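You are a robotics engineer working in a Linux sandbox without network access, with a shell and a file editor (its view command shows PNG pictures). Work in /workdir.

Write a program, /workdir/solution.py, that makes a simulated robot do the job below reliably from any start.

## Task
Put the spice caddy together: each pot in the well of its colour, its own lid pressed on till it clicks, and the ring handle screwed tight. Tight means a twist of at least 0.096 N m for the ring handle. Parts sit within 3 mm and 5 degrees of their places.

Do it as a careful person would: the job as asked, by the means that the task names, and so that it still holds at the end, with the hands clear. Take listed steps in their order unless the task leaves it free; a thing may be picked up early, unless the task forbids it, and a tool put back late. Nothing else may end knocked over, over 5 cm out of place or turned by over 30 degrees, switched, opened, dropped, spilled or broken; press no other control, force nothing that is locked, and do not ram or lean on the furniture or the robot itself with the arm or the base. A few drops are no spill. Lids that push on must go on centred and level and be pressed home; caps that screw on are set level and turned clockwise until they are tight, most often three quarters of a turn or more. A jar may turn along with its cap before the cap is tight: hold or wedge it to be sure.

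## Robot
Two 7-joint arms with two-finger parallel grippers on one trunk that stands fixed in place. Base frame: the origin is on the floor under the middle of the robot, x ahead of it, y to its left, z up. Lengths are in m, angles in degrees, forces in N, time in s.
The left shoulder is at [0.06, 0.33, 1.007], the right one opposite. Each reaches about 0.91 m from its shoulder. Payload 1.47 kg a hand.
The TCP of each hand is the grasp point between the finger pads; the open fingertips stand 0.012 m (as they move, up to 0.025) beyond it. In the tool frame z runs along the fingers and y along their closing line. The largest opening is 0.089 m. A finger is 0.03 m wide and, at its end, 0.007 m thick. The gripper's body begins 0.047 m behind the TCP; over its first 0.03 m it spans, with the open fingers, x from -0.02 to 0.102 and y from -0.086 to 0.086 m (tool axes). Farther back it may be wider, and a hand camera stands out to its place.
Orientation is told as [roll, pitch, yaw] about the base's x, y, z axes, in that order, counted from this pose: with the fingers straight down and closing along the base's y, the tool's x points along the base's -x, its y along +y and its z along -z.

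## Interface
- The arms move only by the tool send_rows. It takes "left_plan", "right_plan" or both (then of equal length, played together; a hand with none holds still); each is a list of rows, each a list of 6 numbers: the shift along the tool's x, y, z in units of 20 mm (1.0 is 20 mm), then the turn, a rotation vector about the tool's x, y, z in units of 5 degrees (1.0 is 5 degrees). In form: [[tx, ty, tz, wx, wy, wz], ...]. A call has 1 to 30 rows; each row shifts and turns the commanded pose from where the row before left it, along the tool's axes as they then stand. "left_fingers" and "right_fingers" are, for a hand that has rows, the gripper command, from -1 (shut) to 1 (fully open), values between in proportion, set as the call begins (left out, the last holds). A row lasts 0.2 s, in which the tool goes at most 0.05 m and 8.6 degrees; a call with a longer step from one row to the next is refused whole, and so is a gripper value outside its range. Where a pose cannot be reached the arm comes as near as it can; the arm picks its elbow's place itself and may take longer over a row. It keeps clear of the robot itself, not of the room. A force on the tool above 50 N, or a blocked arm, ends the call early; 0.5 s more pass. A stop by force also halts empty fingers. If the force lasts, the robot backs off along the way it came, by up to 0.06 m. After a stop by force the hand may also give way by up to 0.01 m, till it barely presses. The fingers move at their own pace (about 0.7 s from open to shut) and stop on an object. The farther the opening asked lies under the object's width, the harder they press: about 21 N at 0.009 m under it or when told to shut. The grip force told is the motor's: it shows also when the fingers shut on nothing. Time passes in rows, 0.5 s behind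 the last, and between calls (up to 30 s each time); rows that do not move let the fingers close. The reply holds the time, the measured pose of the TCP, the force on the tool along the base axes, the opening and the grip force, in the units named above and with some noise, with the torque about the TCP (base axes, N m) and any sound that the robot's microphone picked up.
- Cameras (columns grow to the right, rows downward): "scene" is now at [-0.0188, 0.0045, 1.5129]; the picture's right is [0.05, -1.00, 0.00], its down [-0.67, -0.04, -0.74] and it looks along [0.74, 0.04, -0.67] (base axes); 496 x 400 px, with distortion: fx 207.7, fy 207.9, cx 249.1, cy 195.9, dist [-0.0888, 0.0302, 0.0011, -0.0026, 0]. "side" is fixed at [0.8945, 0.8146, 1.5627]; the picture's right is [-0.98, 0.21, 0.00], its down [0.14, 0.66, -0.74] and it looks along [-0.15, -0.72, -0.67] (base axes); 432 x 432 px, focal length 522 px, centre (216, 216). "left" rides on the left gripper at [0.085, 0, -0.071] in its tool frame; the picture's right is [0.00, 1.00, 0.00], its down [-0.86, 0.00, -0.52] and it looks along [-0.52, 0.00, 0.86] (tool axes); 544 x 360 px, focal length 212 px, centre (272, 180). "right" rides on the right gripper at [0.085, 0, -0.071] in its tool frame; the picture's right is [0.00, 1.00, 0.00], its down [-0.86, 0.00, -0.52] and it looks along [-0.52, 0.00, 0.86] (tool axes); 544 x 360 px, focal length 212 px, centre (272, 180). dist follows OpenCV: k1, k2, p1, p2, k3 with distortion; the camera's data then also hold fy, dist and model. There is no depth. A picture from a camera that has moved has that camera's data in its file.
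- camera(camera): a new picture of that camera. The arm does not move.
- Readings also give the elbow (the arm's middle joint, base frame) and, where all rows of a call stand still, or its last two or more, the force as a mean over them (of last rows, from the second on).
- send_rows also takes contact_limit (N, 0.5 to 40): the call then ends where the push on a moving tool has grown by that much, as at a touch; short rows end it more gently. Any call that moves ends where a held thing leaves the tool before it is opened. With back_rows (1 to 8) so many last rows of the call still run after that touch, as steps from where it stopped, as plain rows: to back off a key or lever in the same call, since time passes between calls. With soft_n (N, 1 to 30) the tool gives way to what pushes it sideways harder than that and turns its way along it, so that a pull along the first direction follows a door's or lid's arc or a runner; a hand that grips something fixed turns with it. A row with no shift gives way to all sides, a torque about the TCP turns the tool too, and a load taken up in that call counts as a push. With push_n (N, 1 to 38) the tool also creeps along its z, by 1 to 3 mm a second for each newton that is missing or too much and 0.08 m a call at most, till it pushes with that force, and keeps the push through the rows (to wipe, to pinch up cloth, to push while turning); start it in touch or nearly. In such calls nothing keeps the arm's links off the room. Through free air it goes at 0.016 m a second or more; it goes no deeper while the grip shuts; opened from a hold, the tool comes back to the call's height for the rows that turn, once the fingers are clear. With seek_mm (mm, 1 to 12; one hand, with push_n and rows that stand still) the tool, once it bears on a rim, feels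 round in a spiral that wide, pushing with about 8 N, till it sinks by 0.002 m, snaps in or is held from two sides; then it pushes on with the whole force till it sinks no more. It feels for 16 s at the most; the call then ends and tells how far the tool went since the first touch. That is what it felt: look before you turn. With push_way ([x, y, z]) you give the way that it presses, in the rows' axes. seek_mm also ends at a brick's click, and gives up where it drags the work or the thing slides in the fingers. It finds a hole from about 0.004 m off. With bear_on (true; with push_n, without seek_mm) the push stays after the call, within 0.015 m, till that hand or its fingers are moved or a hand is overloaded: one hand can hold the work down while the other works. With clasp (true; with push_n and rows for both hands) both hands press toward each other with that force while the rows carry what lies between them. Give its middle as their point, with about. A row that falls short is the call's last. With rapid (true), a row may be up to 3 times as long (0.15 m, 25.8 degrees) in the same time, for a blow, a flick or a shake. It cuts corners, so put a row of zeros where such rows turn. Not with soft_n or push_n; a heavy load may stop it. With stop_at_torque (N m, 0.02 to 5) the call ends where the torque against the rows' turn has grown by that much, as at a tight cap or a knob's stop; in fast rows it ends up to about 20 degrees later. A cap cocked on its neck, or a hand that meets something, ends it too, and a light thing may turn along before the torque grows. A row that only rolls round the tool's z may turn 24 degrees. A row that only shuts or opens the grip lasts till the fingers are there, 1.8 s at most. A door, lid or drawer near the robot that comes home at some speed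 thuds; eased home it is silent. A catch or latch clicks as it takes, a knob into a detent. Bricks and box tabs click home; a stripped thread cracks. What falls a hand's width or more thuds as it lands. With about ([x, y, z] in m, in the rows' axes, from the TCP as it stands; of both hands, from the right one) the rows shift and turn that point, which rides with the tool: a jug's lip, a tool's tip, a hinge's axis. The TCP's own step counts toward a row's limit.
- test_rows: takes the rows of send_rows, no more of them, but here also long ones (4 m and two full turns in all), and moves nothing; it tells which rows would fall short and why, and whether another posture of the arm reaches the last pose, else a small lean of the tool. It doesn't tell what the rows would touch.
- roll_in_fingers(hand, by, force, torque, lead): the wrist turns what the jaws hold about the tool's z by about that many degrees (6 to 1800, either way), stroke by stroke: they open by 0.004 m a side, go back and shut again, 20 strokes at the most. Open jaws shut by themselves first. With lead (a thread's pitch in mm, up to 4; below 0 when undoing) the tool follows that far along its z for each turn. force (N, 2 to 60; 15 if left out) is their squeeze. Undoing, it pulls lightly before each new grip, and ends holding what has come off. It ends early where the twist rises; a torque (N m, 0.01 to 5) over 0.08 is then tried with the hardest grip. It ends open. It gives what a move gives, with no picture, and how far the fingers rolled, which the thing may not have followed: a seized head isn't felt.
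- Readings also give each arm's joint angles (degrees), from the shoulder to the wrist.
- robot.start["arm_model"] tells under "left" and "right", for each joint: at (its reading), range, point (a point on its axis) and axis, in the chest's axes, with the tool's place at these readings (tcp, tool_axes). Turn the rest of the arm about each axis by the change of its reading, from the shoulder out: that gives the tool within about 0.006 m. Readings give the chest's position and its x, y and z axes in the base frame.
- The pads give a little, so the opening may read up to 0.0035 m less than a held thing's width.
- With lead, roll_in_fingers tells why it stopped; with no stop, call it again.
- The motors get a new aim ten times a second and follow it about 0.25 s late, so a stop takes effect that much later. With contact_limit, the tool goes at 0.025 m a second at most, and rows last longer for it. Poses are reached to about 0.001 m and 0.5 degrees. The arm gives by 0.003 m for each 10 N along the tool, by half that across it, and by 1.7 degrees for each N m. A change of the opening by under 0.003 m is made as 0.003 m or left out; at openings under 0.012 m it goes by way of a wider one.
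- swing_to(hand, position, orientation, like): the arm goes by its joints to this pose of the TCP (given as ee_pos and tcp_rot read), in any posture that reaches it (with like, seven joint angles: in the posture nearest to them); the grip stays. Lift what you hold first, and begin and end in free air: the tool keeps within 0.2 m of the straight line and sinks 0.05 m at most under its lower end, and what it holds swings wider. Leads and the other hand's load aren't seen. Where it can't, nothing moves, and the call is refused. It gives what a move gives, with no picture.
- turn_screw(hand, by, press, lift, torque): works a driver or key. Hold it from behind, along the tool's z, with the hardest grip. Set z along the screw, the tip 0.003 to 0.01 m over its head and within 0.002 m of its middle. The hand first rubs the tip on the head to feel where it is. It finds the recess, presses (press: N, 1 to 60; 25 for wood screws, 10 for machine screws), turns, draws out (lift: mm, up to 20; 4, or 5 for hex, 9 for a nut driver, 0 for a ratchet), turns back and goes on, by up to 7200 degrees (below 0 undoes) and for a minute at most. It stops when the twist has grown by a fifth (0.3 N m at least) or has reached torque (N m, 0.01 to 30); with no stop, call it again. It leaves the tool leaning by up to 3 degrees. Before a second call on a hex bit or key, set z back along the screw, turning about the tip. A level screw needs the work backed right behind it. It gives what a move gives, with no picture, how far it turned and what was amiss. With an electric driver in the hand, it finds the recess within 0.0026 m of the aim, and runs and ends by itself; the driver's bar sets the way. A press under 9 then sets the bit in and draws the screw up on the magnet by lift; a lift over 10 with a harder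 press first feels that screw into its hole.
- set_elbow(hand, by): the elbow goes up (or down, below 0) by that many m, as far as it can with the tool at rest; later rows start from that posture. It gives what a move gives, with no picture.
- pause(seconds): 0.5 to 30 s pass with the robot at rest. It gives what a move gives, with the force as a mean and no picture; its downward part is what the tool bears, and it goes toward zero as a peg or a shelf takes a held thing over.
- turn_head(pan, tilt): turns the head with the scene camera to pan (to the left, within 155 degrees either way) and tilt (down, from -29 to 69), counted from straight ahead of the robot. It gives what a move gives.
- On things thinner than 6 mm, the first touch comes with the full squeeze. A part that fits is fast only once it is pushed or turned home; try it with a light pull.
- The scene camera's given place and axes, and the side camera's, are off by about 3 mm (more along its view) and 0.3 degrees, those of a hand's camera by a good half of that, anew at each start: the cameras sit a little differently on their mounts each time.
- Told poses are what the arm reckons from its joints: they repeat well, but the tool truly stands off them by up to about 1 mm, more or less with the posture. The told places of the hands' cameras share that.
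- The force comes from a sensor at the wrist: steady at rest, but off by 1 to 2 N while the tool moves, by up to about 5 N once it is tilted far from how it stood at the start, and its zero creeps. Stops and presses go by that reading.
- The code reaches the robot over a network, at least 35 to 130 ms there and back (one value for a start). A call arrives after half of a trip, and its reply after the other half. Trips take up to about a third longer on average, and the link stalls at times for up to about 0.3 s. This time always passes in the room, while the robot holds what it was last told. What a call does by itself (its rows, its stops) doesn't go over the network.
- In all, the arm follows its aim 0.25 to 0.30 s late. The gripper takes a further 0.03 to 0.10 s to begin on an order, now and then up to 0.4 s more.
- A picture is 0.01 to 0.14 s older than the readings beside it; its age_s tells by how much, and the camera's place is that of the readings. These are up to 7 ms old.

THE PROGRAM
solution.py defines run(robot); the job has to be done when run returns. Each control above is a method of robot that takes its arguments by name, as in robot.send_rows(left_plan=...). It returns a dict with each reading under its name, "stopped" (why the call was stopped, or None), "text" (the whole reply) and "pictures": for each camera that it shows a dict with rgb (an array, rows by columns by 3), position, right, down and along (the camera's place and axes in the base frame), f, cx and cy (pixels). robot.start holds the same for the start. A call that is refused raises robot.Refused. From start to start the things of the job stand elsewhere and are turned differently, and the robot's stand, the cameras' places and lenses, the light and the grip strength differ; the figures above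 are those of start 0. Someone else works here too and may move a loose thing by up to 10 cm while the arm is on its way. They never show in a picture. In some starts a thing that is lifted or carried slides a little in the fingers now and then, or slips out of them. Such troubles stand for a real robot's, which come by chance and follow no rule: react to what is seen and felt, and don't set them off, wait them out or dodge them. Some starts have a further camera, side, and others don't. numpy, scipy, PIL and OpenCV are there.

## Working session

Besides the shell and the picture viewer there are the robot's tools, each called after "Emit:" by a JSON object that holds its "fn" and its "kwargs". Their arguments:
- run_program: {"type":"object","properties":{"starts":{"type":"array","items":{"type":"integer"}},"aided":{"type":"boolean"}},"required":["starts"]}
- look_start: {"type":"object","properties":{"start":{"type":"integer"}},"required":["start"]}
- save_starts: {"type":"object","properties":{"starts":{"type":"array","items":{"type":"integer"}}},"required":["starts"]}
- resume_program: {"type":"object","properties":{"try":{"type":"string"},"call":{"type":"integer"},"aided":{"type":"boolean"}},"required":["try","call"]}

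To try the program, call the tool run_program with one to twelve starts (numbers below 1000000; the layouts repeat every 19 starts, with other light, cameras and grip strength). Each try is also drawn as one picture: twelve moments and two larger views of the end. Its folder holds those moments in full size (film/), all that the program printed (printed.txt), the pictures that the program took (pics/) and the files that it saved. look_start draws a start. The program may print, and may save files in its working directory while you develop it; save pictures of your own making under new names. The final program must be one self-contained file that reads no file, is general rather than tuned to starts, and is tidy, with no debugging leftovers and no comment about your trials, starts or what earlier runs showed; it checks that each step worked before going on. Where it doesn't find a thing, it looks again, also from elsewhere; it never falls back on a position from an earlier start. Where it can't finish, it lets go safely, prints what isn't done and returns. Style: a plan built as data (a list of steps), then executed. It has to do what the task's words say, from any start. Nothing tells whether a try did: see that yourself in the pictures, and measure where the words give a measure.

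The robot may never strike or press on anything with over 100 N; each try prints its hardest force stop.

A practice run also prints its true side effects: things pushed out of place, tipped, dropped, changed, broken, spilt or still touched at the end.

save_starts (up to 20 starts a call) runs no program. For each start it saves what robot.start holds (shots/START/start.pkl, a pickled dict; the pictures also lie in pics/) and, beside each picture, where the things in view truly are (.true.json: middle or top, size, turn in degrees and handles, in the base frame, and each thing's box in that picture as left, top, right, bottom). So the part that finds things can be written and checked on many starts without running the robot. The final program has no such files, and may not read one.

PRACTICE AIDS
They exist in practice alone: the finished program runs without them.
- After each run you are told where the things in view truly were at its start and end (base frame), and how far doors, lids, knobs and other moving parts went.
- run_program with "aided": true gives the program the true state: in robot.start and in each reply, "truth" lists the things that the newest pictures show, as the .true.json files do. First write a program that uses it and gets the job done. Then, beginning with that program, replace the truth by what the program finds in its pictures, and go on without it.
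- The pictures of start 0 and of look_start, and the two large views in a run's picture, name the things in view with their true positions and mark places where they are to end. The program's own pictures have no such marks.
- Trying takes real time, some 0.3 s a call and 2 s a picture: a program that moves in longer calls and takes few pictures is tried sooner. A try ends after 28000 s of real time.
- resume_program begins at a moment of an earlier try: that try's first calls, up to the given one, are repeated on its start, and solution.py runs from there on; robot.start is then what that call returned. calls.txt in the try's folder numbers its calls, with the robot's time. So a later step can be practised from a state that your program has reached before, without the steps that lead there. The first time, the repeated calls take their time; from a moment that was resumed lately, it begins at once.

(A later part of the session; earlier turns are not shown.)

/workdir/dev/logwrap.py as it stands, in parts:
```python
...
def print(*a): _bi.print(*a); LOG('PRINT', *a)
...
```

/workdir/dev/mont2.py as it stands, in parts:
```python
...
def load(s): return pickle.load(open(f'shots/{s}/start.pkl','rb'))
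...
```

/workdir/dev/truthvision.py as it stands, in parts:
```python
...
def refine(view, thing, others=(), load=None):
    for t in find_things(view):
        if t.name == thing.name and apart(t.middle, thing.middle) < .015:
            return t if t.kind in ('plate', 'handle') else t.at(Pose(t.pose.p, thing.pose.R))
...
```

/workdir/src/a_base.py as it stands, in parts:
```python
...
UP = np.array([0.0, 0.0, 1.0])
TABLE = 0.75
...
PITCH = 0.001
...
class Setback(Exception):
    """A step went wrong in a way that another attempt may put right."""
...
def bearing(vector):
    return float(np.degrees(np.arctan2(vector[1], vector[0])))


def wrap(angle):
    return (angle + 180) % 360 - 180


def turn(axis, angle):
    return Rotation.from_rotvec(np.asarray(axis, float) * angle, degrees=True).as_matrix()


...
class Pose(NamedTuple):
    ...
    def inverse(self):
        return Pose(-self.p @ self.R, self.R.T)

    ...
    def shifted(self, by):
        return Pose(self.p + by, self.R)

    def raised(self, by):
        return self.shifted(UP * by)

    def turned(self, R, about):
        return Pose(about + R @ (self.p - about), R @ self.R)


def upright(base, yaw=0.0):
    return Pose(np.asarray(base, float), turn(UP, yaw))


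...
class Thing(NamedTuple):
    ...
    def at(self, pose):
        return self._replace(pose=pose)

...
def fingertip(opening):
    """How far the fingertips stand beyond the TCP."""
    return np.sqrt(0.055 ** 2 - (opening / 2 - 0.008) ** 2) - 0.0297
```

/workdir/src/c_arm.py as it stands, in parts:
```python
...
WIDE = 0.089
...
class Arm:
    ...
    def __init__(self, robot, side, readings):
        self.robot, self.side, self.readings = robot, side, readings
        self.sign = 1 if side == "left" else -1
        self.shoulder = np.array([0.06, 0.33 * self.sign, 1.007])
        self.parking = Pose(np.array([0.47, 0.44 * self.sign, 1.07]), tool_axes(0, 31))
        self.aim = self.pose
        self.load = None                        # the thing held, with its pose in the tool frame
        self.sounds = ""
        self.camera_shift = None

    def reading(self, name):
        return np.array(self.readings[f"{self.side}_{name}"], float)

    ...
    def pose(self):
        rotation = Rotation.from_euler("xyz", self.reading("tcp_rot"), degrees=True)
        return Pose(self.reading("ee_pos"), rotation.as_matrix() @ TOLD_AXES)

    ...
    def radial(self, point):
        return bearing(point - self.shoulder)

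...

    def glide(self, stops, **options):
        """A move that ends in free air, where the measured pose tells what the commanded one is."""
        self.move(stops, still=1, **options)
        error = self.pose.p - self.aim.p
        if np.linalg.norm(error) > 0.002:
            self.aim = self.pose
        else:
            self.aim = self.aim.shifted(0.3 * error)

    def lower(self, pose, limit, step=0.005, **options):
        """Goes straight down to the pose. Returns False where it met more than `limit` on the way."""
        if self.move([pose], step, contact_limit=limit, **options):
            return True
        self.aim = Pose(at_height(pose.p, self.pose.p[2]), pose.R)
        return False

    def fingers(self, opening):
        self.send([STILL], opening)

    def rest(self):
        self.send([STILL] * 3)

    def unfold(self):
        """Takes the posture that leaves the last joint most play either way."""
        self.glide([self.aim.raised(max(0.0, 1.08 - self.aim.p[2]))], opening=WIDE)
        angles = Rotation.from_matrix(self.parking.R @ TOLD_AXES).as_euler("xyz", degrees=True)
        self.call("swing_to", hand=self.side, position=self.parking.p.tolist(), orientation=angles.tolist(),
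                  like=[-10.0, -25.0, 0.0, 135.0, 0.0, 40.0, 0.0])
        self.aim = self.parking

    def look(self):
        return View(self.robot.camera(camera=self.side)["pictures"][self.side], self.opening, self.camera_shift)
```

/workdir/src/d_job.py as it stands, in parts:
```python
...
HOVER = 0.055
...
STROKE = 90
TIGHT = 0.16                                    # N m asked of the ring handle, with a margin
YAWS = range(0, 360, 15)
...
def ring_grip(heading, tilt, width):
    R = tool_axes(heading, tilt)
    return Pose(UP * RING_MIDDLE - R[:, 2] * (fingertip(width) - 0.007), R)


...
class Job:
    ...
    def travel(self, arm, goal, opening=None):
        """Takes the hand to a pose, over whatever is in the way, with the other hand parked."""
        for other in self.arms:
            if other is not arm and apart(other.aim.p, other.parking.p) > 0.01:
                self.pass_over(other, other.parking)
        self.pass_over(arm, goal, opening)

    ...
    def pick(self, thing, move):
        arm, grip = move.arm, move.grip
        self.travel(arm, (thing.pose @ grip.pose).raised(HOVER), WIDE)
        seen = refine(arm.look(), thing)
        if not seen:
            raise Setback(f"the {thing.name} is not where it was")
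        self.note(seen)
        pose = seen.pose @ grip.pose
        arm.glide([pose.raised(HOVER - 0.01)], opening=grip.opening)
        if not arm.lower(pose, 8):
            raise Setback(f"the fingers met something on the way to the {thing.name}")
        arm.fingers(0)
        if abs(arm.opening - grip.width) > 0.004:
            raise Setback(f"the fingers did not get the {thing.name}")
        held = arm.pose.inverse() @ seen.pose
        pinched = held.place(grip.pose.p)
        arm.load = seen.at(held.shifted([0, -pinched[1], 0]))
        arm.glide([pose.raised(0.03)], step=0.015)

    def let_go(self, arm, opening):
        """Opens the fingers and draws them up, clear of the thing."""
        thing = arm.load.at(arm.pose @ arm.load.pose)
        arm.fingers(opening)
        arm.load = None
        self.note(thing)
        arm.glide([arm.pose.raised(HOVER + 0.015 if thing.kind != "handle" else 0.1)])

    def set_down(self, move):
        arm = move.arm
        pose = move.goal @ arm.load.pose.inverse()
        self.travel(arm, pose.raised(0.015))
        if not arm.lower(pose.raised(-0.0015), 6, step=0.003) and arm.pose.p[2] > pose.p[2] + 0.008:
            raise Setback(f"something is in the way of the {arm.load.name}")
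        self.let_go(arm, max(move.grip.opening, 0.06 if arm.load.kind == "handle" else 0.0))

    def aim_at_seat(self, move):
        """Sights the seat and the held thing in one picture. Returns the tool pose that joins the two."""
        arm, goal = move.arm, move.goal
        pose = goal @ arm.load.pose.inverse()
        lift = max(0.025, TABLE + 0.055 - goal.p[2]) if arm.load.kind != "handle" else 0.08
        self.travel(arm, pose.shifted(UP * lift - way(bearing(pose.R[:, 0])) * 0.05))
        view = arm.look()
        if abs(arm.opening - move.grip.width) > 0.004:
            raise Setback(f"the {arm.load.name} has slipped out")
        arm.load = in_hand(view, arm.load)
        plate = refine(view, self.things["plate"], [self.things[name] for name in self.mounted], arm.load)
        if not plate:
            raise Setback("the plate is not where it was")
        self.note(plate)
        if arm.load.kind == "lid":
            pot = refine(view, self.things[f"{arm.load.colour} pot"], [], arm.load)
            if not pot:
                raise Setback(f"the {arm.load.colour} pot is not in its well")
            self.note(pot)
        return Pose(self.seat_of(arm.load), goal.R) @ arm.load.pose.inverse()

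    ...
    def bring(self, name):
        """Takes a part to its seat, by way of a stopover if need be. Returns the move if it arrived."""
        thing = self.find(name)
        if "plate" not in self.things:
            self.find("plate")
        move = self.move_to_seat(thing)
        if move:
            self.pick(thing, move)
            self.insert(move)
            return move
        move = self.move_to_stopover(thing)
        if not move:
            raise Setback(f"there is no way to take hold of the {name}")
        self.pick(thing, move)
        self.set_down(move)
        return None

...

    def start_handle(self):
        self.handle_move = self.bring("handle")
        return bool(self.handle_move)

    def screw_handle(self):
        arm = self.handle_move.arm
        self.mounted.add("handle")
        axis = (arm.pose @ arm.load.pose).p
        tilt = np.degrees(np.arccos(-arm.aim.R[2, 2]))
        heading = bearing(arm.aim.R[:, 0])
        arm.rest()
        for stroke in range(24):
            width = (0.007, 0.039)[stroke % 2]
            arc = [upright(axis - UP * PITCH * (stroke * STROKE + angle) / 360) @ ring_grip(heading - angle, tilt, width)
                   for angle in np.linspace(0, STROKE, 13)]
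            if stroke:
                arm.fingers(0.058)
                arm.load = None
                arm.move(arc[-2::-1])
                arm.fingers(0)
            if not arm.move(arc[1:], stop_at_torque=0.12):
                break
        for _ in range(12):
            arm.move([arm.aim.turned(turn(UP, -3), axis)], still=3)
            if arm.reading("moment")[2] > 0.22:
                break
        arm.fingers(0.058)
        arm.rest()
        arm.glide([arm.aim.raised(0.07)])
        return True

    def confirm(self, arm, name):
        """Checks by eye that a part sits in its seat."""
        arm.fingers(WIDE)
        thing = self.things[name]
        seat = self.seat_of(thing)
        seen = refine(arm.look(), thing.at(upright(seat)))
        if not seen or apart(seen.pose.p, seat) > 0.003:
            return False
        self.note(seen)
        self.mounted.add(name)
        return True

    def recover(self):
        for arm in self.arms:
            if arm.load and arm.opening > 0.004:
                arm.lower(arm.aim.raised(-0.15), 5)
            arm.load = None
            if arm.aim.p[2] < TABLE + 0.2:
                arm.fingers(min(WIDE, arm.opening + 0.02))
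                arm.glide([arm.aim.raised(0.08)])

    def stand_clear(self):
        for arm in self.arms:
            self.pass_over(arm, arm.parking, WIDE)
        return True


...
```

```bash
cd /workdir; awk '/===== screw/{f=1} f' runs/014_start17/log.txt | cut -c1-230
```

```text
===== screw the ring handle tight
194 rest<screw_handle l t=321.5 [669.4, 167.3, 865.8] [-0.4, 19.9, -149.4] F [-0.5, -1.9, 1.3] Mz 0.01 o 0.0062   
195 screw_handle l t=324.7 [671.6, 176.7, 865.4] [-0.3, 19.9, 120.4] F [3.5, 1.8, -2.5] Mz 0.05 o 0.0062 {'stop_at_torque': 0.12}  
196 fingers<screw_handle l t=326.3 [671.5, 176.8, 865.9] [-0.3, 19.9, 120.2] F [0.0, -0.7, 0.9] Mz 0.02 o 0.0581 {'fingers': 0.3}  
197 screw_handle l t=329.3 [668.7, 167.5, 864.6] [0.2, 20.1, -149.3] F [-0.9, -1.1, -0.6] Mz 0.03 o 0.0581   
198 fingers<screw_handle l t=331.0 [668.5, 166.9, 865.0] [-0.1, 20.2, -149.4] F [-1.1, -0.6, -0.4] Mz 0.0 o 0.0394 {'fingers': -1.0}  
199 screw_handle l t=334.0 [671.5, 177.5, 864.7] [-0.4, 19.8, 120.2] F [1.3, 3.9, 1.0] Mz 0.07 o 0.0394 {'stop_at_torque': 0.12}  
200 fingers<screw_handle l t=335.8 [671.6, 177.4, 864.8] [-0.4, 19.8, 119.7] F [0.0, -0.3, 0.7] Mz 0.01 o 0.0581 {'fingers': 0.3}  
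201 screw_handle l t=338.9 [668.7, 167.0, 865.9] [-0.1, 19.9, -149.5] F [-0.7, -0.4, -0.5] Mz 0.0 o 0.0581   
202 fingers<screw_handle l t=340.1 [668.9, 167.2, 866.2] [0.0, 19.9, -149.4] F [-0.7, -0.1, -0.3] Mz 0.01 o 0.0062 {'fingers': -1.0}  
203 screw_handle l t=343.3 [671.6, 177.0, 866.2] [-0.2, 19.9, 120.4] F [2.0, 2.5, 1.2] Mz 0.07 o 0.0062 {'stop_at_torque': 0.12}  
204 fingers<screw_handle l t=344.4 [670.5, 175.7, 866.4] [-0.3, 19.6, 120.4] F [-0.3, -0.6, 1.1] Mz 0.03 o 0.0585 {'fingers': 0.3}  
205 screw_handle l t=347.4 [669.4, 167.6, 865.3] [-0.3, 20.1, -149.5] F [-0.6, -0.8, -0.2] Mz 0.02 o 0.0585   
206 fingers<screw_handle l t=348.9 [669.2, 167.1, 865.5] [-0.3, 20.1, -149.6] F [-0.4, -0.9, -0.6] Mz 0.03 o 0.0394 {'fingers': -1.0}  
207 screw_handle l t=351.9 [671.7, 176.6, 865.0] [-0.5, 19.4, 120.1] F [2.1, 3.1, 0.9] Mz 0.05 o 0.0394 {'stop_at_torque': 0.12}  
208 fingers<screw_handle l t=352.9 [670.6, 175.4, 865.5] [-0.3, 19.9, 120.1] F [-0.1, -0.6, 0.9] Mz 0.03 o 0.0581 {'fingers': 0.3}  
209 screw_handle l t=355.9 [668.7, 166.8, 867.0] [0.0, 20.0, -149.5] F [-0.5, -0.7, 0.1] Mz 0.01 o 0.0581   
210 fingers<screw_handle l t=357.3 [668.6, 166.9, 866.7] [0.0, 20.0, -149.6] F [0.5, -0.9, -0.5] Mz -0.02 o 0.0062 {'fingers': -1.0}  
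211 screw_handle l t=360.2 [671.4, 177.3, 866.4] [-0.2, 19.9, 120.1] F [2.2, 2.2, 0.8] Mz 0.07 o 0.0062 {'stop_at_torque': 0.12}  
212 fingers<screw_handle l t=361.4 [670.0, 175.3, 866.7] [-0.4, 19.6, 120.5] F [0.0, -0.7, 1.0] Mz 0.02 o 0.0581 {'fingers': 0.3}  
213 screw_handle l t=364.4 [668.3, 166.8, 866.1] [-0.3, 20.1, -149.6] F [-0.7, -0.3, -0.2] Mz -0.02 o 0.0581   
214 fingers<screw_handle l t=365.4 [668.3, 166.3, 866.1] [-0.3, 20.1, -149.7] F [-0.5, -1.0, -0.4] Mz 0.01 o 0.0394 {'fingers': -1.0}  
215 screw_handle l t=368.4 [671.1, 177.5, 866.1] [-0.6, 19.6, 120.2] F [-0.9, 3.3, 1.2] Mz 0.06 o 0.0394 {'stop_at_torque': 0.12}  
216 fingers<screw_handle l t=369.3 [670.7, 175.1, 866.0] [-0.1, 19.5, 120.3] F [-0.2, -0.7, 0.8] Mz 0.03 o 0.0585 {'fingers': 0.3}  
217 screw_handle l t=372.3 [668.4, 167.5, 866.8] [0.0, 19.9, -149.4] F [-0.8, -0.9, 0.2] Mz 0.02 o 0.0585   
218 fingers<screw_handle l t=373.5 [668.6, 166.7, 866.9] [0.0, 19.9, -149.5] F [0.9, -1.8, 0.0] Mz -0.02 o 0.0062 {'fingers': -1.0}  
219 screw_handle l t=376.6 [671.1, 177.2, 866.7] [-0.3, 19.9, 120.2] F [5.2, 2.6, 0.8] Mz 0.08 o 0.0062 {'stop_at_torque': 0.12}  
220 fingers<screw_handle l t=378.2 [670.8, 176.9, 866.8] [-0.2, 20.0, 120.4] F [-0.5, -0.4, 0.9] Mz 0.04 o 0.0577 {'fingers': 0.3}  
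221 screw_handle l t=381.2 [668.6, 167.0, 866.4] [0.0, 20.1, -149.5] F [-0.5, -0.6, -0.1] Mz 0.02 o 0.0577   
222 fingers<screw_handle l t=382.9 [668.5, 166.8, 866.3] [-0.1, 20.0, -149.6] F [-0.7, -0.8, -0.1] Mz 0.01 o 0.0394 {'fingers': -1.0}  
223 screw_handle l t=385.9 [671.1, 177.5, 868.3] [-0.3, 19.6, 120.3] F [-0.1, 2.9, 3.3] Mz 0.06 o 0.0378 {'stop_at_torque': 0.12}  
224 fingers<screw_handle l t=387.7 [670.9, 177.9, 868.8] [-0.3, 19.6, 120.2] F [0.3, -1.0, 1.2] Mz 0.01 o 0.0581 {'fingers': 0.3}  
225 screw_handle l t=390.7 [668.4, 167.2, 866.8] [0.0, 20.0, -149.3] F [-0.9, -0.9, 0.2] Mz 0.01 o 0.0581   
226 fingers<screw_handle l t=391.9 [668.5, 166.7, 866.6] [0.0, 20.0, -149.4] F [0.0, -1.3, -0.2] Mz 0.01 o 0.0062 {'fingers': -1.0}  
227 screw_handle l t=395.0 [671.1, 177.6, 866.2] [-0.2, 19.9, 120.5] F [3.2, 3.4, 0.9] Mz 0.09 o 0.0062 {'stop_at_torque': 0.12}  
228 fingers<screw_handle l t=396.6 [671.3, 177.4, 866.0] [-0.3, 19.9, 120.6] F [0.1, -0.6, 0.9] Mz 0.01 o 0.0585 {'fingers': 0.3}  
229 screw_handle l t=399.6 [668.3, 167.4, 866.7] [-0.2, 19.8, -149.4] F [-0.8, -0.5, 0.1] Mz 0.01 o 0.0585   
230 fingers<screw_handle l t=400.8 [668.0, 166.6, 868.0] [-0.1, 19.8, -149.4] F [-2.3, -1.0, 2.6] Mz 0.03 o 0.0378 {'fingers': -1.0}  
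231 screw_handle l t=403.9 [670.7, 178.0, 868.6] [-0.4, 19.8, 120.6] F [0.3, 2.9, 4.0] Mz 0.06 o 0.0371 {'stop_at_torque': 0.12}  
232 fingers<screw_handle l t=405.8 [670.4, 178.6, 869.2] [-0.4, 19.8, 120.5] F [0.2, -0.5, 1.1] Mz 0.0 o 0.0585 {'fingers': 0.3}  
233 screw_handle l t=408.7 [667.8, 167.6, 867.5] [-0.1, 19.9, -149.3] F [-0.7, -0.7, -0.5] Mz 0.01 o 0.0585   
234 fingers<screw_handle l t=409.9 [668.1, 166.5, 867.2] [-0.1, 19.8, -149.3] F [-0.1, -0.3, -0.4] Mz 0.04 o 0.0062 {'fingers': -1.0}  
235 screw_handle l t=412.9 [670.5, 177.4, 866.7] [-0.4, 19.8, 120.5] F [3.5, 3.0, 0.8] Mz 0.09 o 0.0062 {'stop_at_torque': 0.12}  
236 fingers<screw_handle l t=414.5 [670.4, 177.1, 867.2] [-0.3, 19.9, 120.7] F [-0.3, -0.3, 1.4] Mz 0.02 o 0.0585 {'fingers': 0.3}  
237 screw_handle l t=417.5 [668.1, 167.1, 866.2] [-0.4, 20.1, -149.4] F [-0.5, -0.8, -0.3] Mz 0.02 o 0.0585   
238 fingers<screw_handle l t=419.2 [667.8, 166.3, 868.0] [0.1, 20.0, -149.3] F [-1.0, -0.5, 2.4] Mz -0.01 o 0.0374 {'fingers': -1.0}  
239 screw_handle l t=422.2 [670.3, 177.5, 868.7] [-0.3, 19.6, 120.6] F [0.5, 2.5, 4.7] Mz 0.04 o 0.0371 {'stop_at_torque': 0.12}  
240 fingers<screw_handle l t=424.4 [670.1, 177.8, 869.0] [-0.3, 19.6, 120.6] F [-0.3, -0.4, 0.9] Mz 0.02 o 0.0585 {'fingers': 0.3}  
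241 screw_handle l t=427.4 [667.9, 167.7, 867.6] [-0.1, 20.0, -149.4] F [-0.8, -0.2, -0.6] Mz 0.0 o 0.0585   
242 fingers<screw_handle l t=428.6 [667.8, 166.4, 867.5] [-0.1, 20.0, -149.4] F [-0.5, -1.0, -0.6] Mz 0.03 o 0.0062 {'fingers': -1.0}  
243 screw_handle l t=431.6 [670.5, 177.5, 867.6] [-0.4, 20.0, 120.4] F [4.2, 3.1, 1.4] Mz 0.1 o 0.0062 {'stop_at_torque': 0.12}  
244 fingers<screw_handle l t=433.1 [670.1, 177.2, 867.7] [-0.3, 20.0, 120.6] F [-0.2, -0.9, 0.9] Mz 0.04 o 0.0581 {'fingers': 0.3}  
245 screw_handle l t=436.1 [667.4, 166.2, 867.3] [-0.1, 20.0, -149.4] F [-0.9, -1.3, -0.6] Mz 0.02 o 0.0581   
246 fingers<screw_handle l t=437.8 [667.5, 166.0, 868.4] [-0.1, 20.1, -149.5] F [-2.0, -1.1, 2.6] Mz 0.0 o 0.0371 {'fingers': -1.0}  
247 screw_handle l t=440.8 [670.3, 177.9, 869.1] [-0.3, 19.6, 120.6] F [0.4, 2.7, 4.5] Mz 0.05 o 0.0363 {'stop_at_torque': 0.12}  
248 fingers<screw_handle l t=442.6 [670.1, 178.2, 869.2] [-0.3, 19.6, 120.6] F [-0.2, -0.1, 1.0] Mz 0.01 o 0.0581 {'fingers': 0.3}  
249 screw_handle l t=445.8 [667.8, 166.6, 868.1] [0.0, 19.9, -149.6] F [-1.0, -1.0, -0.4] Mz 0.02 o 0.0581   
250 fingers<screw_handle l t=446.9 [667.8, 166.3, 868.2] [0.0, 19.9, -149.6] F [-0.9, -1.2, -0.3] Mz 0.02 o 0.0062 {'fingers': -1.0}  
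251 screw_handle l t=449.9 [670.4, 177.3, 868.0] [-0.3, 20.0, 120.7] F [5.7, 1.9, 1.0] Mz 0.09 o 0.0062 {'stop_at_torque': 0.12}  
252 fingers<screw_handle l t=451.5 [669.9, 177.2, 868.0] [-0.2, 19.9, 120.7] F [0.3, -0.4, 1.0] Mz 0.01 o 0.0585 {'fingers': 0.3}  
253 screw_handle l t=454.5 [667.6, 166.9, 867.5] [-0.2, 20.1, -149.3] F [-0.6, -0.8, -0.2] Mz 0.03 o 0.0585   
254 fingers<screw_handle l t=455.7 [667.4, 166.1, 868.6] [-0.1, 20.1, -149.4] F [-1.3, -1.8, 2.4] Mz 0.01 o 0.0367 {'fingers': -1.0}  
255 screw_handle l t=458.6 [669.9, 178.8, 871.7] [-0.5, 19.9, 120.5] F [-2.2, 3.4, 7.9] Mz -0.01 o 0.0339 {'stop_at_torque': 0.12}  
256 fingers<screw_handle l t=460.2 [669.8, 178.9, 871.8] [-0.7, 19.9, 120.3] F [-0.3, -0.8, 0.6] Mz 0.04 o 0.0581 {'fingers': 0.3}  
257 screw_handle l t=463.2 [666.7, 167.3, 868.0] [0.1, 19.9, -149.1] F [-1.0, -0.9, -0.3] Mz 0.01 o 0.0581   
258 fingers<screw_handle l t=464.4 [667.0, 166.3, 868.4] [-0.1, 19.9, -149.5] F [-0.1, -1.7, -0.4] Mz -0.08 o 0.0062 {'fingers': -1.0}  
259 screw_handle l t=465.2 [667.2, 168.2, 868.3] [-0.1, 20.0, -149.8] F [-0.3, 1.1, -0.4] Mz -0.13 o 0.0062 {'stop_at_torque': 0.12} ['stopped in row 2 (left hand): the torque grew by the amount asked; the commanded pose is now th
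260 screw_handle l t=466.6 [666.9, 168.5, 868.3] [0.0, 20.0, -152.6] F [1.2, 1.8, -0.2] Mz 0.19 o 0.0062   
261 screw_handle l t=468.0 [667.0, 168.6, 868.4] [0.0, 20.0, -155.3] F [-1.9, 2.5, 0.9] Mz 0.21 o 0.0062   
262 screw_handle l t=469.4 [666.9, 167.8, 868.1] [0.3, 20.1, -157.8] F [-0.8, 1.3, 0.6] Mz 0.58 o 0.0062   
263 fingers<screw_handle l t=470.5 [666.5, 167.4, 868.2] [0.2, 20.1, -158.9] F [-0.9, -0.9, 0.0] Mz 0.03 o 0.0577 {'fingers': 0.3}  
264 rest<screw_handle l t=471.7 [666.5, 167.4, 868.2] [0.2, 20.1, -158.9] F [-1.1, -0.7, 0.0] Mz 0.01 o 0.0577   
265 glide<screw_handle l t=472.9 [666.8, 168.7, 938.4] [0.2, 20.1, -158.9] F [-0.6, -0.4, -0.2] Mz 0.01 o 0.0577   
===== draw the hands back
266 glide<stand_clear l t=476.1 [470.0, 439.9, 1068.6] [0.5, 31.2, -180.0] F [-0.6, -1.3, 0.0] Mz 0.1 o 0.0889 {'fingers': 1.0}  
267 glide<stand_clear r t=477.6 [471.1, -439.8, 1070.9] [-0.1, 30.8, -179.9] F [0.1, -0.7, 0.2] Mz 0.05 o 0.0889 {'fingers': 1.0}  
PRINT The spice caddy is together.
```

```bash
cd /workdir; awk '/===== set the ring/{f=1} /===== screw/{f=0} f' runs/014_start17/log.txt | cut -c1-230; ls runs/014_start17 | head -80
```

```text
===== set the ring handle on the stud
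157 glide<travel<survey r t=254.7 [576.7, -121.5, 1043.3] [-1.0, 29.0, 179.4] F [0.1, -0.5, 0.1] Mz 0.02 o 0.0889 {'fingers': 1.0}  
158 camera right survey<find<start_handle 
159 glide<travel<pick r t=259.5 [773.8, -57.1, 835.2] [-0.3, 34.7, -108.1] F [0.0, -0.6, -0.3] Mz 0.0 o 0.0889 {'fingers': 1.0}  cpu=1.4
160 camera right pick<start_handle 
161 glide<pick<start_handle r t=260.7 [774.8, -57.7, 825.3] [-0.4, 34.9, -108.2] F [0.2, -0.5, -0.5] Mz 0.02 o 0.0335 {'fingers': -0.24}  
162 lower<pick<start_handle r t=263.1 [774.6, -56.8, 779.8] [-0.5, 34.9, -108.2] F [0.0, -0.4, -0.7] Mz 0.01 o 0.0335 {'contact_limit': 8}  
163 fingers<pick<start_handle r t=264.3 [774.7, -57.1, 781.0] [-0.4, 34.9, -108.2] F [0.4, -0.6, 0.2] Mz 0.02 o 0.0144 {'fingers': -1.0}  
164 glide<pick<start_handle r t=265.8 [775.0, -57.1, 810.1] [-0.5, 34.9, -108.2] F [0.1, -0.3, -1.7] Mz 0.01 o 0.0144   
165 glide<travel<set_down r t=268.4 [657.0, -38.3, 796.7] [-0.6, 35.7, -60.6] F [0.4, -0.5, -1.5] Mz -0.01 o 0.0144   
166 lower<set_down<start_handle r t=270.2 [656.7, -37.7, 781.1] [-0.5, 35.6, -60.0] F [-0.1, 0.6, 1.4] Mz -0.01 o 0.0144 {'contact_limit': 6}  
167 fingers<let_go<set_down r t=271.4 [656.6, -38.5, 778.8] [-0.6, 35.6, -60.1] F [0.3, -0.6, -0.4] Mz -0.01 o 0.0597 {'fingers': 0.35}  
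168 glide<let_go<set_down r t=272.9 [655.7, -37.8, 879.0] [-0.8, 35.6, -60.3] F [0.4, -0.3, -0.5] Mz 0.01 o 0.0597   
169 glide<travel<survey r t=277.5 [470.9, -440.3, 1071.1] [-0.1, 30.9, -179.9] F [-0.1, -0.4, 0.1] Mz 0.02 o 0.0597   
170 glide<travel<survey l t=280.2 [577.1, 119.5, 1047.4] [0.1, 27.9, 179.8] F [-0.2, -1.3, -0.3] Mz 0.09 o 0.0885 {'fingers': 1.0}  
171 camera left survey<find<start_handle 
172 glide<travel<pick l t=284.7 [648.0, -26.3, 833.6] [0.4, 56.1, 120.0] F [0.1, -0.9, 1.6] Mz 0.03 o 0.0885 {'fingers': 1.0}  cpu=1.2
173 camera left pick<start_handle 
174 glide<pick<start_handle l t=286.3 [649.1, -25.1, 823.1] [-0.5, 55.9, 119.5] F [0.2, -1.1, 2.0] Mz 0.04 o 0.0335 {'fingers': -0.24}  
175 lower<pick<start_handle l t=288.7 [649.6, -25.9, 778.2] [-0.5, 55.9, 119.5] F [0.3, -0.9, 2.4] Mz 0.02 o 0.0335 {'contact_limit': 8}  
176 fingers<pick<start_handle l t=289.8 [649.7, -25.7, 778.1] [-0.5, 55.9, 119.5] F [0.2, -0.8, 2.0] Mz 0.05 o 0.0148 {'fingers': -1.0}  
177 glide<pick<start_handle l t=291.2 [650.1, -26.0, 808.4] [-0.5, 55.9, 119.5] F [0.4, -0.9, 0.3] Mz 0.0 o 0.0148   
178 glide<travel<set_down l t=295.0 [598.7, -33.4, 805.1] [0.7, -39.3, 59.4] F [-1.2, -0.9, -2.1] Mz -0.06 o 0.0148   
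179 lower<set_down<start_handle l t=296.8 [598.5, -34.1, 789.8] [0.7, -39.3, 59.5] F [-2.0, -0.3, -0.5] Mz -0.07 o 0.0148 {'contact_limit': 6}  
180 fingers<let_go<set_down l t=298.0 [598.2, -34.1, 789.7] [0.2, -38.9, 59.8] F [-0.9, -0.9, -1.4] Mz -0.04 o 0.0601 {'fingers': 0.35}  
181 glide<let_go<set_down l t=299.4 [597.9, -34.0, 890.7] [0.2, -38.9, 59.8] F [-1.3, -0.6, -1.3] Mz -0.09 o 0.0601   
182 glide<travel<survey l t=304.1 [578.3, 119.7, 1048.1] [-0.1, 28.2, -180.0] F [-0.5, -1.6, 0.1] Mz 0.11 o 0.0889 {'fingers': 1.0}  
183 camera left survey<find<start_handle 
184 glide<travel<pick l t=306.4 [602.4, -13.3, 906.4] [-0.2, 19.6, 151.0] F [-0.1, -0.8, 0.7] Mz 0.04 o 0.0889 {'fingers': 1.0}  
185 camera left pick<start_handle 
186 glide<pick<start_handle l t=308.0 [602.1, -13.0, 897.4] [-0.3, 19.9, 151.0] F [-0.2, -1.2, 0.5] Mz 0.07 o 0.0355 {'fingers': -0.19}  
187 lower<pick<start_handle l t=310.6 [602.7, -13.1, 852.7] [-0.3, 19.8, 151.0] F [0.1, -0.9, 0.5] Mz 0.04 o 0.0355 {'contact_limit': 8}  
188 fingers<pick<start_handle l t=311.8 [602.7, -13.4, 852.7] [-0.3, 19.8, 151.0] F [-0.5, -1.1, 0.6] Mz 0.04 o 0.0062 {'fingers': -1.0}  
189 glide<pick<start_handle l t=313.1 [602.1, -13.1, 882.7] [-0.3, 19.8, 151.0] F [0.1, -0.4, -1.0] Mz 0.01 o 0.0062   
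190 glide<travel<aim_at_seat l t=316.1 [627.5, 142.8, 946.1] [-0.6, 19.9, -149.4] F [-0.6, -1.1, -1.3] Mz 0.02 o 0.0062   
191 camera left aim_at_seat<insert<start_handle 
192 glide<travel<insert l t=318.0 [669.8, 167.8, 882.3] [-0.6, 19.9, -149.4] F [-0.6, -1.0, -1.4] Mz 0.03 o 0.0062   
193 lower<insert<start_handle l t=320.4 [669.4, 167.3, 865.9] [-0.4, 19.9, -149.4] F [-0.9, -1.1, 0.9] Mz 0.0 o 0.0062 {'contact_limit': 10}  
calls.txt
film
film.png
log.txt
pics
printed.txt
solution.py
v006.pkl
v009.pkl
v011.pkl
v013.pkl
v019.pkl
v025.pkl
v027.pkl
v029.pkl
v035.pkl
v042.pkl
v044.pkl
v046.pkl
v052.pkl
v058.pkl
v060.pkl
v062.pkl
v068.pkl
v074.pkl
v077.pkl
v079.pkl
v085.pkl
v092.pkl
v094.pkl
v097.pkl
v103.pkl
v110.pkl
v112.pkl
v114.pkl
v120.pkl
v127.pkl
v129.pkl
v132.pkl
v140.pkl
v143.pkl
v149.pkl
v156.pkl
v158.pkl
v160.pkl
v171.pkl
v173.pkl
v183.pkl
v185.pkl
v191.pkl
```

```bash
cd /workdir; awk '/===== put the red/{f=1} /===== put the green/{f=0} f' runs/014_start17/log.txt | cut -c1-330;  awk '/===== press the blue/{f=1} /===== press the red/{f=0} f' runs/014_start17/log.txt | cut -c1-330
```

```text
===== put the red pot in its well
43 glide<travel<survey l t=82.4 [579.0, 320.4, 1048.6] [0.0, 28.1, 179.8] F [-0.1, -1.1, 0.5] Mz 0.07 o 0.0889 {'fingers': 1.0}  
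44 camera left survey<find<seat_pot 
45 glide<travel<pick l t=85.0 [573.8, 386.4, 847.9] [-0.1, 30.7, 179.8] F [0.2, -1.5, -0.2] Mz 0.12 o 0.0889 {'fingers': 1.0}  
46 camera left pick<seat_pot 
47 glide<pick<seat_pot l t=86.0 [573.3, 386.3, 837.5] [-0.1, 30.7, 179.8] F [0.3, -1.1, -0.1] Mz 0.09 o 0.0636 {'fingers': 0.44}  
48 lower<pick<seat_pot l t=88.6 [573.7, 386.7, 791.8] [-0.1, 30.7, 179.8] F [0.0, -1.1, 0.0] Mz 0.09 o 0.0636 {'contact_limit': 8}  
49 fingers<pick<seat_pot l t=90.1 [573.8, 386.8, 791.9] [-0.2, 30.7, 179.8] F [-0.3, -1.0, 0.0] Mz 0.08 o 0.0503 {'fingers': -1.0}  
50 glide<pick<seat_pot l t=91.5 [573.9, 386.3, 821.9] [-0.2, 30.7, 179.8] F [0.1, -1.1, -2.2] Mz 0.09 o 0.0503   
51 glide<travel<aim_at_seat l t=93.9 [591.9, 221.9, 846.8] [0.0, 30.6, 164.6] F [0.1, -1.1, -1.2] Mz 0.08 o 0.0503   
52 camera left aim_at_seat<insert<seat_pot 
53 glide<travel<insert l t=95.7 [640.6, 208.6, 811.2] [-0.1, 30.6, 164.6] F [-0.1, -1.0, -1.5] Mz 0.08 o 0.0503   
54 lower<insert<seat_pot l t=97.9 [640.7, 208.4, 796.1] [-0.1, 30.7, 164.5] F [0.2, -1.8, 1.9] Mz 0.06 o 0.0503 {'contact_limit': 10}  
55 fingers<let_go<seat_pot l t=98.9 [640.5, 208.2, 793.8] [-0.1, 30.7, 164.5] F [-0.2, -1.2, 0.4] Mz 0.09 o 0.0608 {'fingers': 0.37}  
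56 glide<let_go<seat_pot l t=100.1 [640.7, 208.8, 863.9] [-0.1, 30.7, 164.6] F [0.2, -1.3, 0.4] Mz 0.1 o 0.0608   
57 fingers<confirm<seat_pot l t=101.2 [640.7, 208.7, 863.9] [-0.1, 30.7, 164.6] F [0.1, -1.3, 0.3] Mz 0.09 o 0.0889 {'fingers': 1.0}  
58 camera left confirm<seat_pot 
===== press the blue lid on
75 glide<travel<survey l t=127.0 [471.1, 440.2, 1070.9] [0.0, 31.0, 179.7] F [-0.1, -1.0, 0.0] Mz 0.07 o 0.0889   
76 glide<travel<survey r t=128.9 [578.0, -319.3, 1048.9] [-0.2, 28.0, 179.9] F [-0.2, -0.3, 0.0] Mz 0.02 o 0.0889 {'fingers': 1.0}  
77 camera right survey<find<close_lid 
78 glide<travel<pick r t=131.4 [638.8, -157.4, 855.2] [-0.1, 31.1, -164.9] F [-0.2, -0.3, 0.0] Mz 0.02 o 0.0889 {'fingers': 1.0}  
79 camera right pick<close_lid 
80 glide<pick<close_lid r t=133.0 [638.7, -157.1, 845.5] [-0.2, 31.1, -164.9] F [-0.1, -0.2, 0.0] Mz 0.02 o 0.0402 {'fingers': -0.1}  
81 lower<pick<close_lid r t=135.6 [639.2, -157.0, 799.7] [-0.2, 31.1, -164.9] F [-0.1, -0.1, -0.4] Mz 0.01 o 0.0402 {'contact_limit': 8}  
82 fingers<pick<close_lid r t=136.8 [639.2, -157.3, 799.6] [-0.2, 31.1, -164.9] F [0.1, -0.8, 0.1] Mz 0.03 o 0.016 {'fingers': -1.0}  
83 glide<pick<close_lid r t=138.1 [639.6, -157.4, 830.2] [-0.2, 31.1, -164.9] F [-0.1, -0.2, -1.0] Mz 0.02 o 0.016   
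84 glide<travel<aim_at_seat r t=141.1 [658.8, 106.4, 863.9] [-0.6, 31.5, -150.1] F [-0.1, -0.4, -1.1] Mz 0.02 o 0.016   
85 camera right aim_at_seat<insert<close_lid 
86 glide<travel<insert r t=142.8 [702.1, 129.6, 855.4] [-0.6, 31.5, -150.2] F [-0.2, -0.4, -1.1] Mz 0.02 o 0.016   
87 lower<insert<close_lid r t=145.2 [701.6, 130.0, 838.9] [-0.6, 31.5, -150.2] F [0.0, -0.1, 1.9] Mz 0.01 o 0.016 {'contact_limit': 10}  
88 lower<close_lid r t=148.3 [703.5, 130.9, 834.8] [-0.5, 32.6, -150.2] F [-1.4, -1.0, 1.3] Mz 0.03 o 0.016 {'contact_limit': 18} ['heard: snap', "stopped in row 13 (right hand): the force on the tool changed by as much as was asked; the commanded pose now lies on the row's line, as far along as "] 
89 fingers<let_go<close_lid r t=149.2 [704.6, 130.9, 834.8] [-0.5, 32.6, -150.2] F [-0.1, -0.4, -0.2] Mz 0.02 o 0.0402 {'fingers': -0.1}  
90 glide<let_go<close_lid r t=150.4 [705.3, 131.6, 904.9] [-1.0, 34.2, -150.5] F [-0.1, -0.4, 0.0] Mz 0.03 o 0.0402   
91 fingers<confirm<close_lid r t=151.6 [705.3, 131.6, 904.7] [-1.0, 34.2, -150.5] F [-0.1, -0.4, -0.3] Mz 0.02 o 0.0889 {'fingers': 1.0}  
92 camera right confirm<close_lid 
===== press the white lid on
93 glide<travel<survey r t=154.4 [575.3, -122.0, 1040.4] [-1.2, 29.1, 179.3] F [-0.1, -0.1, 0.2] Mz 0.01 o 0.0889 {'fingers': 1.0}  
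94 camera right survey<find<close_lid 
95 glide<travel<pick r t=157.3 [469.8, -439.7, 1070.0] [0.1, 31.0, -179.9] F [0.0, -0.3, 0.0] Mz 0.02 o 0.0889   
96 glide<travel<pick l t=161.3 [545.1, -99.2, 854.0] [0.0, 31.2, 134.9] F [0.6, -0.4, 0.9] Mz 0.0 o 0.0889 {'fingers': 1.0}  
97 camera left pick<close_lid 
98 glide<pick<close_lid l t=162.4 [545.7, -98.6, 844.3] [0.0, 31.2, 134.9] F [0.1, -0.7, 1.1] Mz 0.05 o 0.0398 {'fingers': -0.1}  
99 lower<pick<close_lid l t=164.9 [545.8, -99.7, 799.3] [0.0, 31.2, 134.9] F [0.5, -0.7, 1.1] Mz 0.02 o 0.0398 {'contact_limit': 8}  
100 fingers<pick<close_lid l t=165.9 [545.7, -98.7, 799.6] [0.0, 31.2, 134.9] F [0.9, -0.4, 1.3] Mz 0.01 o 0.016 {'fingers': -1.0}  
101 glide<pick<close_lid l t=167.3 [546.1, -99.5, 829.2] [0.0, 31.2, 134.9] F [0.4, -0.7, 0.2] Mz 0.02 o 0.016   
102 glide<travel<aim_at_seat l t=170.9 [657.0, 220.1, 863.1] [0.1, 31.1, 164.8] F [0.0, -1.2, -0.4] Mz 0.08 o 0.016   
103 camera left aim_at_seat<insert<close_lid 
104 glide<travel<insert l t=172.6 [704.2, 205.0, 854.7] [0.1, 31.1, 164.8] F [0.0, -1.1, -0.5] Mz 0.07 o 0.016   
105 lower<insert<close_lid l t=174.9 [704.7, 205.7, 838.6] [0.2, 31.2, 164.8] F [-0.7, -1.1, 4.0] Mz 0.09 o 0.016 {'contact_limit': 10}  
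106 lower<close_lid l t=177.6 [705.3, 205.5, 834.6] [0.0, 31.4, 164.8] F [-1.3, -1.3, 2.0] Mz 0.11 o 0.016 {'contact_limit': 18} ['heard: snap', "stopped in row 10 (left hand): the force on the tool changed by as much as was asked; the commanded pose now lies on the row's line, as far along as t"] 
107 fingers<let_go<close_lid l t=178.8 [704.1, 205.5, 834.3] [0.0, 31.4, 164.8] F [0.1, -1.3, 0.3] Mz 0.1 o 0.0402 {'fingers': -0.1}  
108 glide<let_go<close_lid l t=179.9 [703.8, 204.7, 903.9] [0.0, 31.4, 164.8] F [0.0, -1.1, 0.2] Mz 0.08 o 0.0402   
109 fingers<confirm<close_lid l t=181.1 [703.9, 204.7, 904.0] [0.0, 31.4, 164.8] F [0.1, -1.2, 0.1] Mz 0.09 o 0.0889 {'fingers': 1.0}  
110 camera left confirm<close_lid 
```

```bash
cd /workdir; ls runs/014_start17/film runs/014_start17/pics | head -30; sed -n 195,206p runs/014_start17/calls.txt | cut -c1-300; cat shots/17/pics/*scene*.true.json | python3 -c "
import json,sys
d=json.load(sys.stdin)
for t in (d if isinstance(d,list) else d.get('things',d)): print(t)"
```

```text
runs/014_start17/film:
00_0s.png
01_23s.png
02_47s.png
03_82s.png
04_106s.png
05_136s.png
06_171s.png
07_213s.png
08_268s.png
09_320s.png
10_397s.png
11_478s.png

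runs/014_start17/pics:
000_left.json
000_left.png
000_right.json
000_right.png
000_scene.json
000_scene.png
000_side.json
000_side.png
008_right.json
008_right.png
012_left.json
012_left.png
014_left.json
014_left.png
016_left.json
195 324.7 s send_rows
196 326.3 s send_rows
197 329.3 s send_rows
198 331.0 s send_rows
199 334.0 s send_rows
200 335.8 s send_rows
201 338.9 s send_rows
202 340.1 s send_rows
203 343.3 s send_rows
204 344.4 s send_rows
205 347.4 s send_rows
206 348.9 s send_rows
{'name': 'caddy plate', 'centre': [0.676, 0.168, 0.758], 'size': [0.168, 0.168, 0.017], 'yaw': -91.0, 'tilt': 0, 'foot_top_z': [0.75, 0.767], 'box': [234, 166, 279, 199]}
{'name': 'red spice pot', 'centre': [0.575, 0.386, 0.77], 'size': [0.051, 0.051, 0.04], 'yaw': -64.0, 'tilt': 0, 'foot_top_z': [0.75, 0.79], 'box': [184, 179, 199, 196]}
{'name': 'green spice pot', 'centre': [0.682, 0.41, 0.77], 'size': [0.051, 0.051, 0.04], 'yaw': -66.0, 'tilt': 0, 'foot_top_z': [0.75, 0.79], 'box': [189, 160, 203, 175]}
{'name': 'blue spice pot', 'centre': [0.618, 0.309, 0.77], 'size': [0.051, 0.051, 0.04], 'yaw': -95.0, 'tilt': 0, 'foot_top_z': [0.75, 0.79], 'box': [208, 175, 223, 191]}
{'name': 'white spice pot', 'centre': [0.693, 0.316, 0.77], 'size': [0.051, 0.051, 0.04], 'yaw': -96.0, 'tilt': 0, 'foot_top_z': [0.75, 0.79], 'box': [213, 161, 227, 176]}
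{'name': 'ring handle', 'centre': [0.783, -0.034, 0.757], 'size': [0.039, 0.023, 0.104], 'yaw': 162.0, 'tilt': 95, 'foot_top_z': [0.741, 0.773], 'box': [301, 165, 327, 178]}
{'name': 'red pot lid', 'centre': [0.645, -0.017, 0.769], 'size': [0.052, 0.052, 0.038], 'yaw': 89.0, 'tilt': 0, 'foot_top_z': [0.75, 0.788], 'box': [298, 191, 313, 203]}
{'name': 'green pot lid', 'centre': [0.573, -0.016, 0.769], 'size': [0.052, 0.052, 0.038], 'yaw': -176.0, 'tilt': 0, 'foot_top_z': [0.75, 0.788], 'box': [295, 206, 310, 219]}
{'name': 'blue pot lid', 'centre': [0.646, -0.156, 0.769], 'size': [0.052, 0.052, 0.038], 'yaw': 40.0, 'tilt': 0, 'foot_top_z': [0.75, 0.788], 'box': [337, 197, 352, 210]}
{'name': 'white pot lid', 'centre': [0.552, -0.104, 0.769], 'size': [0.052, 0.052, 0.038], 'yaw': -4.0, 'tilt': 0, 'foot_top_z': [0.75, 0.788], 'box': [320, 215, 336, 229]}
```

```bash
cd /workdir; python3 - <<'E'
import re
c=open('src/c_arm.py').read()
old=c[c.index('    def glide('):c.index('    def lower(')]
new='''    def glide(self, stops, **options):
        """A move that ends in free air, where the measured pose tells what the commanded one is."""
        for _ in range(2):
            self.move(stops, still=1, **options)
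            error = self.aim.inverse() @ self.pose
            angles = Rotation.from_matrix(error.R).as_rotvec(degrees=True)
            if np.linalg.norm(error.p) < 0.0016 and np.linalg.norm(angles) < 0.9:
                self.aim = self.aim @ Pose(error.p * 0.4, turn(angles, 0.3))
                return
            self.aim, stops = self.pose, stops[-1:]

'''
c=c.replace(old,new)
c=c.replace('''        self.sounds = ""
''','''        self.taken_at = None                    # the tool's pose where the load was picked up
        self.sounds = ""
''')
c=c.replace('''    def unfold(self):''','''    def twist(self, axis):
        """The torque on the tool about an upright axis, counted against a clockwise turn."""
        return self.reading("moment")[2] + np.cross(self.pose.p - axis, self.reading("wrist_force"))[2]

    def unfold(self):''')
open('src/c_arm.py','w').write(c)

d=open('src/d_job.py').read()
d=d.replace("TIGHT = 0.16                                    # N m asked of the ring handle, with a margin","TIGHT = 0.15                                    # N m: the least twist that passes, with a margin")
d=d.replace("(fingertip(width) - 0.007), R)","(fingertip(width) - 0.009), R)")
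d=d.replace("        arm.load = seen.at(held.shifted([0, -pinched[1], 0]))\n","        arm.load, arm.taken_at = seen.at(held.shifted([0, -pinched[1], 0])), pose\n")
d=d.replace('''        arm.glide([arm.pose.raised(HOVER + 0.015 if thing.kind != "handle" else 0.1)])''','''        arm.glide([arm.aim.raised(HOVER + 0.015 if thing.kind != "handle" else 0.1)])''')
old=d[d.index('    def set_down('):d.index('    def aim_at_seat(')]
new='''    def set_down(self, arm, pose):
        """Puts the held thing on the table, with the tool at about the given pose."""
        self.travel(arm, pose.raised(0.015))
        if not arm.lower(pose.raised(-0.0015), 6, step=0.003) and arm.pose.p[2] > pose.p[2] + 0.008:
            raise Setback(f"something is in the way of the {arm.load.name}")
        self.let_go(arm, 0.064 if arm.load.kind != "lid" else 0.04)

'''
d=d.replace(old,new)
d=d.replace("        self.set_down(move)\n","        self.set_down(move.arm, move.goal @ move.arm.load.pose.inverse())\n")
old=d[d.index('    def start_handle('):d.index('    def confirm(')]
new='''    def start_handle(self):
        move = self.bring("handle")
        if not move:
            return False
        arm, axis = move.arm, self.things["plate"].pose.p
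        arm.move([arm.aim.turned(turn(UP, -angle), axis) for angle in range(5, STROKE + 1, 5)])
        self.let_go(arm, 0.058)
        return self.confirm(arm, "handle")

    def screw_handle(self):
        handle = self.things["handle"]
        axis = handle.pose.p

        def grip(heading, tilt, stroke):
            return upright(axis - UP * PITCH * stroke * STROKE / 360) @ ring_grip(heading, tilt, (0.007, 0.039)[stroke % 2])

        def effort(arm, tilt):
            return tilt / 6 + sum(self.effort(arm, grip(arm.radial(axis) + side, tilt, 0), 0.058, [])
                                  for side in (-STROKE / 2, STROKE / 2))

        arm, tilt = min(product(self.arms, (20, 26, 32, 38)), key=lambda choice: effort(*choice))
        ring = bearing(handle.pose.R[:, 0])
        first = round(wrap(arm.radial(axis) + STROKE / 2 - ring) / STROKE) % 4
        heading = ring + first * STROKE
        self.travel(arm, grip(heading, tilt, first).raised(HOVER), 0.058)
        arm.lower(grip(heading, tilt, first % 2), 8)
        for stroke in range(first % 2, 24):
            arc = [grip(heading - angle, tilt, stroke) for angle in range(0, STROKE + 1, 5)]
            if stroke > first % 2:
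                arm.glide([arm.aim.turned(turn(UP, STROKE / 2), axis), arc[0]])
            arm.rest()
            idle = arm.twist(axis)
            arm.fingers(0)
            if abs(arm.opening - (0.007, 0.039)[stroke % 2]) > 0.004:
                raise Setback("the fingers did not get the ring")
            stopped = not arm.move(arc[1:], stop_at_torque=0.1)
            for _ in range(20 if stopped else 0):
                arm.move([arm.aim.turned(turn(UP, -1.5), axis)], still=3)
                if arm.twist(axis) - idle > TIGHT + 0.05:
                    break
            arm.rest()
            loaded = arm.twist(axis)
            arm.fingers(0.058)
            arm.rest()
            if loaded - arm.twist(axis) > TIGHT:
                arm.glide([arm.aim.raised(0.07)])
                return True
        return False

'''
d=d.replace(old,new)
old=d[d.index('    def recover('):d.index('    def stand_clear(')]
new='''    def recover(self):
        """Puts back what a hand still holds and draws the hands up."""
        for arm in self.arms:
            if arm.load and arm.opening > 0.004:
                arm.glide([arm.aim.raised(0.02)])
                self.set_down(arm, arm.taken_at)
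            arm.load = None
            if arm.aim.p[2] < TABLE + 0.2:
                arm.fingers(min(WIDE, arm.opening + 0.02))
                arm.glide([arm.aim.raised(0.08)])

'''
d=d.replace(old,new)
d=d.replace("seen = refine(arm.look(), thing.at(upright(seat)))","seen = refine(arm.look(), thing.at(upright(seat, bearing(thing.pose.R[:, 0]))))")
open('src/d_job.py','w').write(d)
E
cat > dev/mk_aided <<'E'
cd /workdir; cat src/a_base.py dev/truthvision.py src/c_arm.py src/d_job.py dev/logwrap.py > solution.py; python3 -m py_compile solution.py
E
sh dev/mk_aided; grep -n "def note" -A8 src/d_job.py
```

```text
90:    def note(self, thing):
91-        """Remembers a thing. What is mounted on the plate goes along with the plate."""
92-        if thing.kind == "plate" and "plate" in self.things:
93-            change = thing.pose @ self.things["plate"].pose.inverse()
94-            for name in self.mounted:
95-                self.things[name] = self.things[name].at(change @ self.things[name].pose)
96-        self.things[thing.name] = thing
97-
98-    def find(self, name):
```

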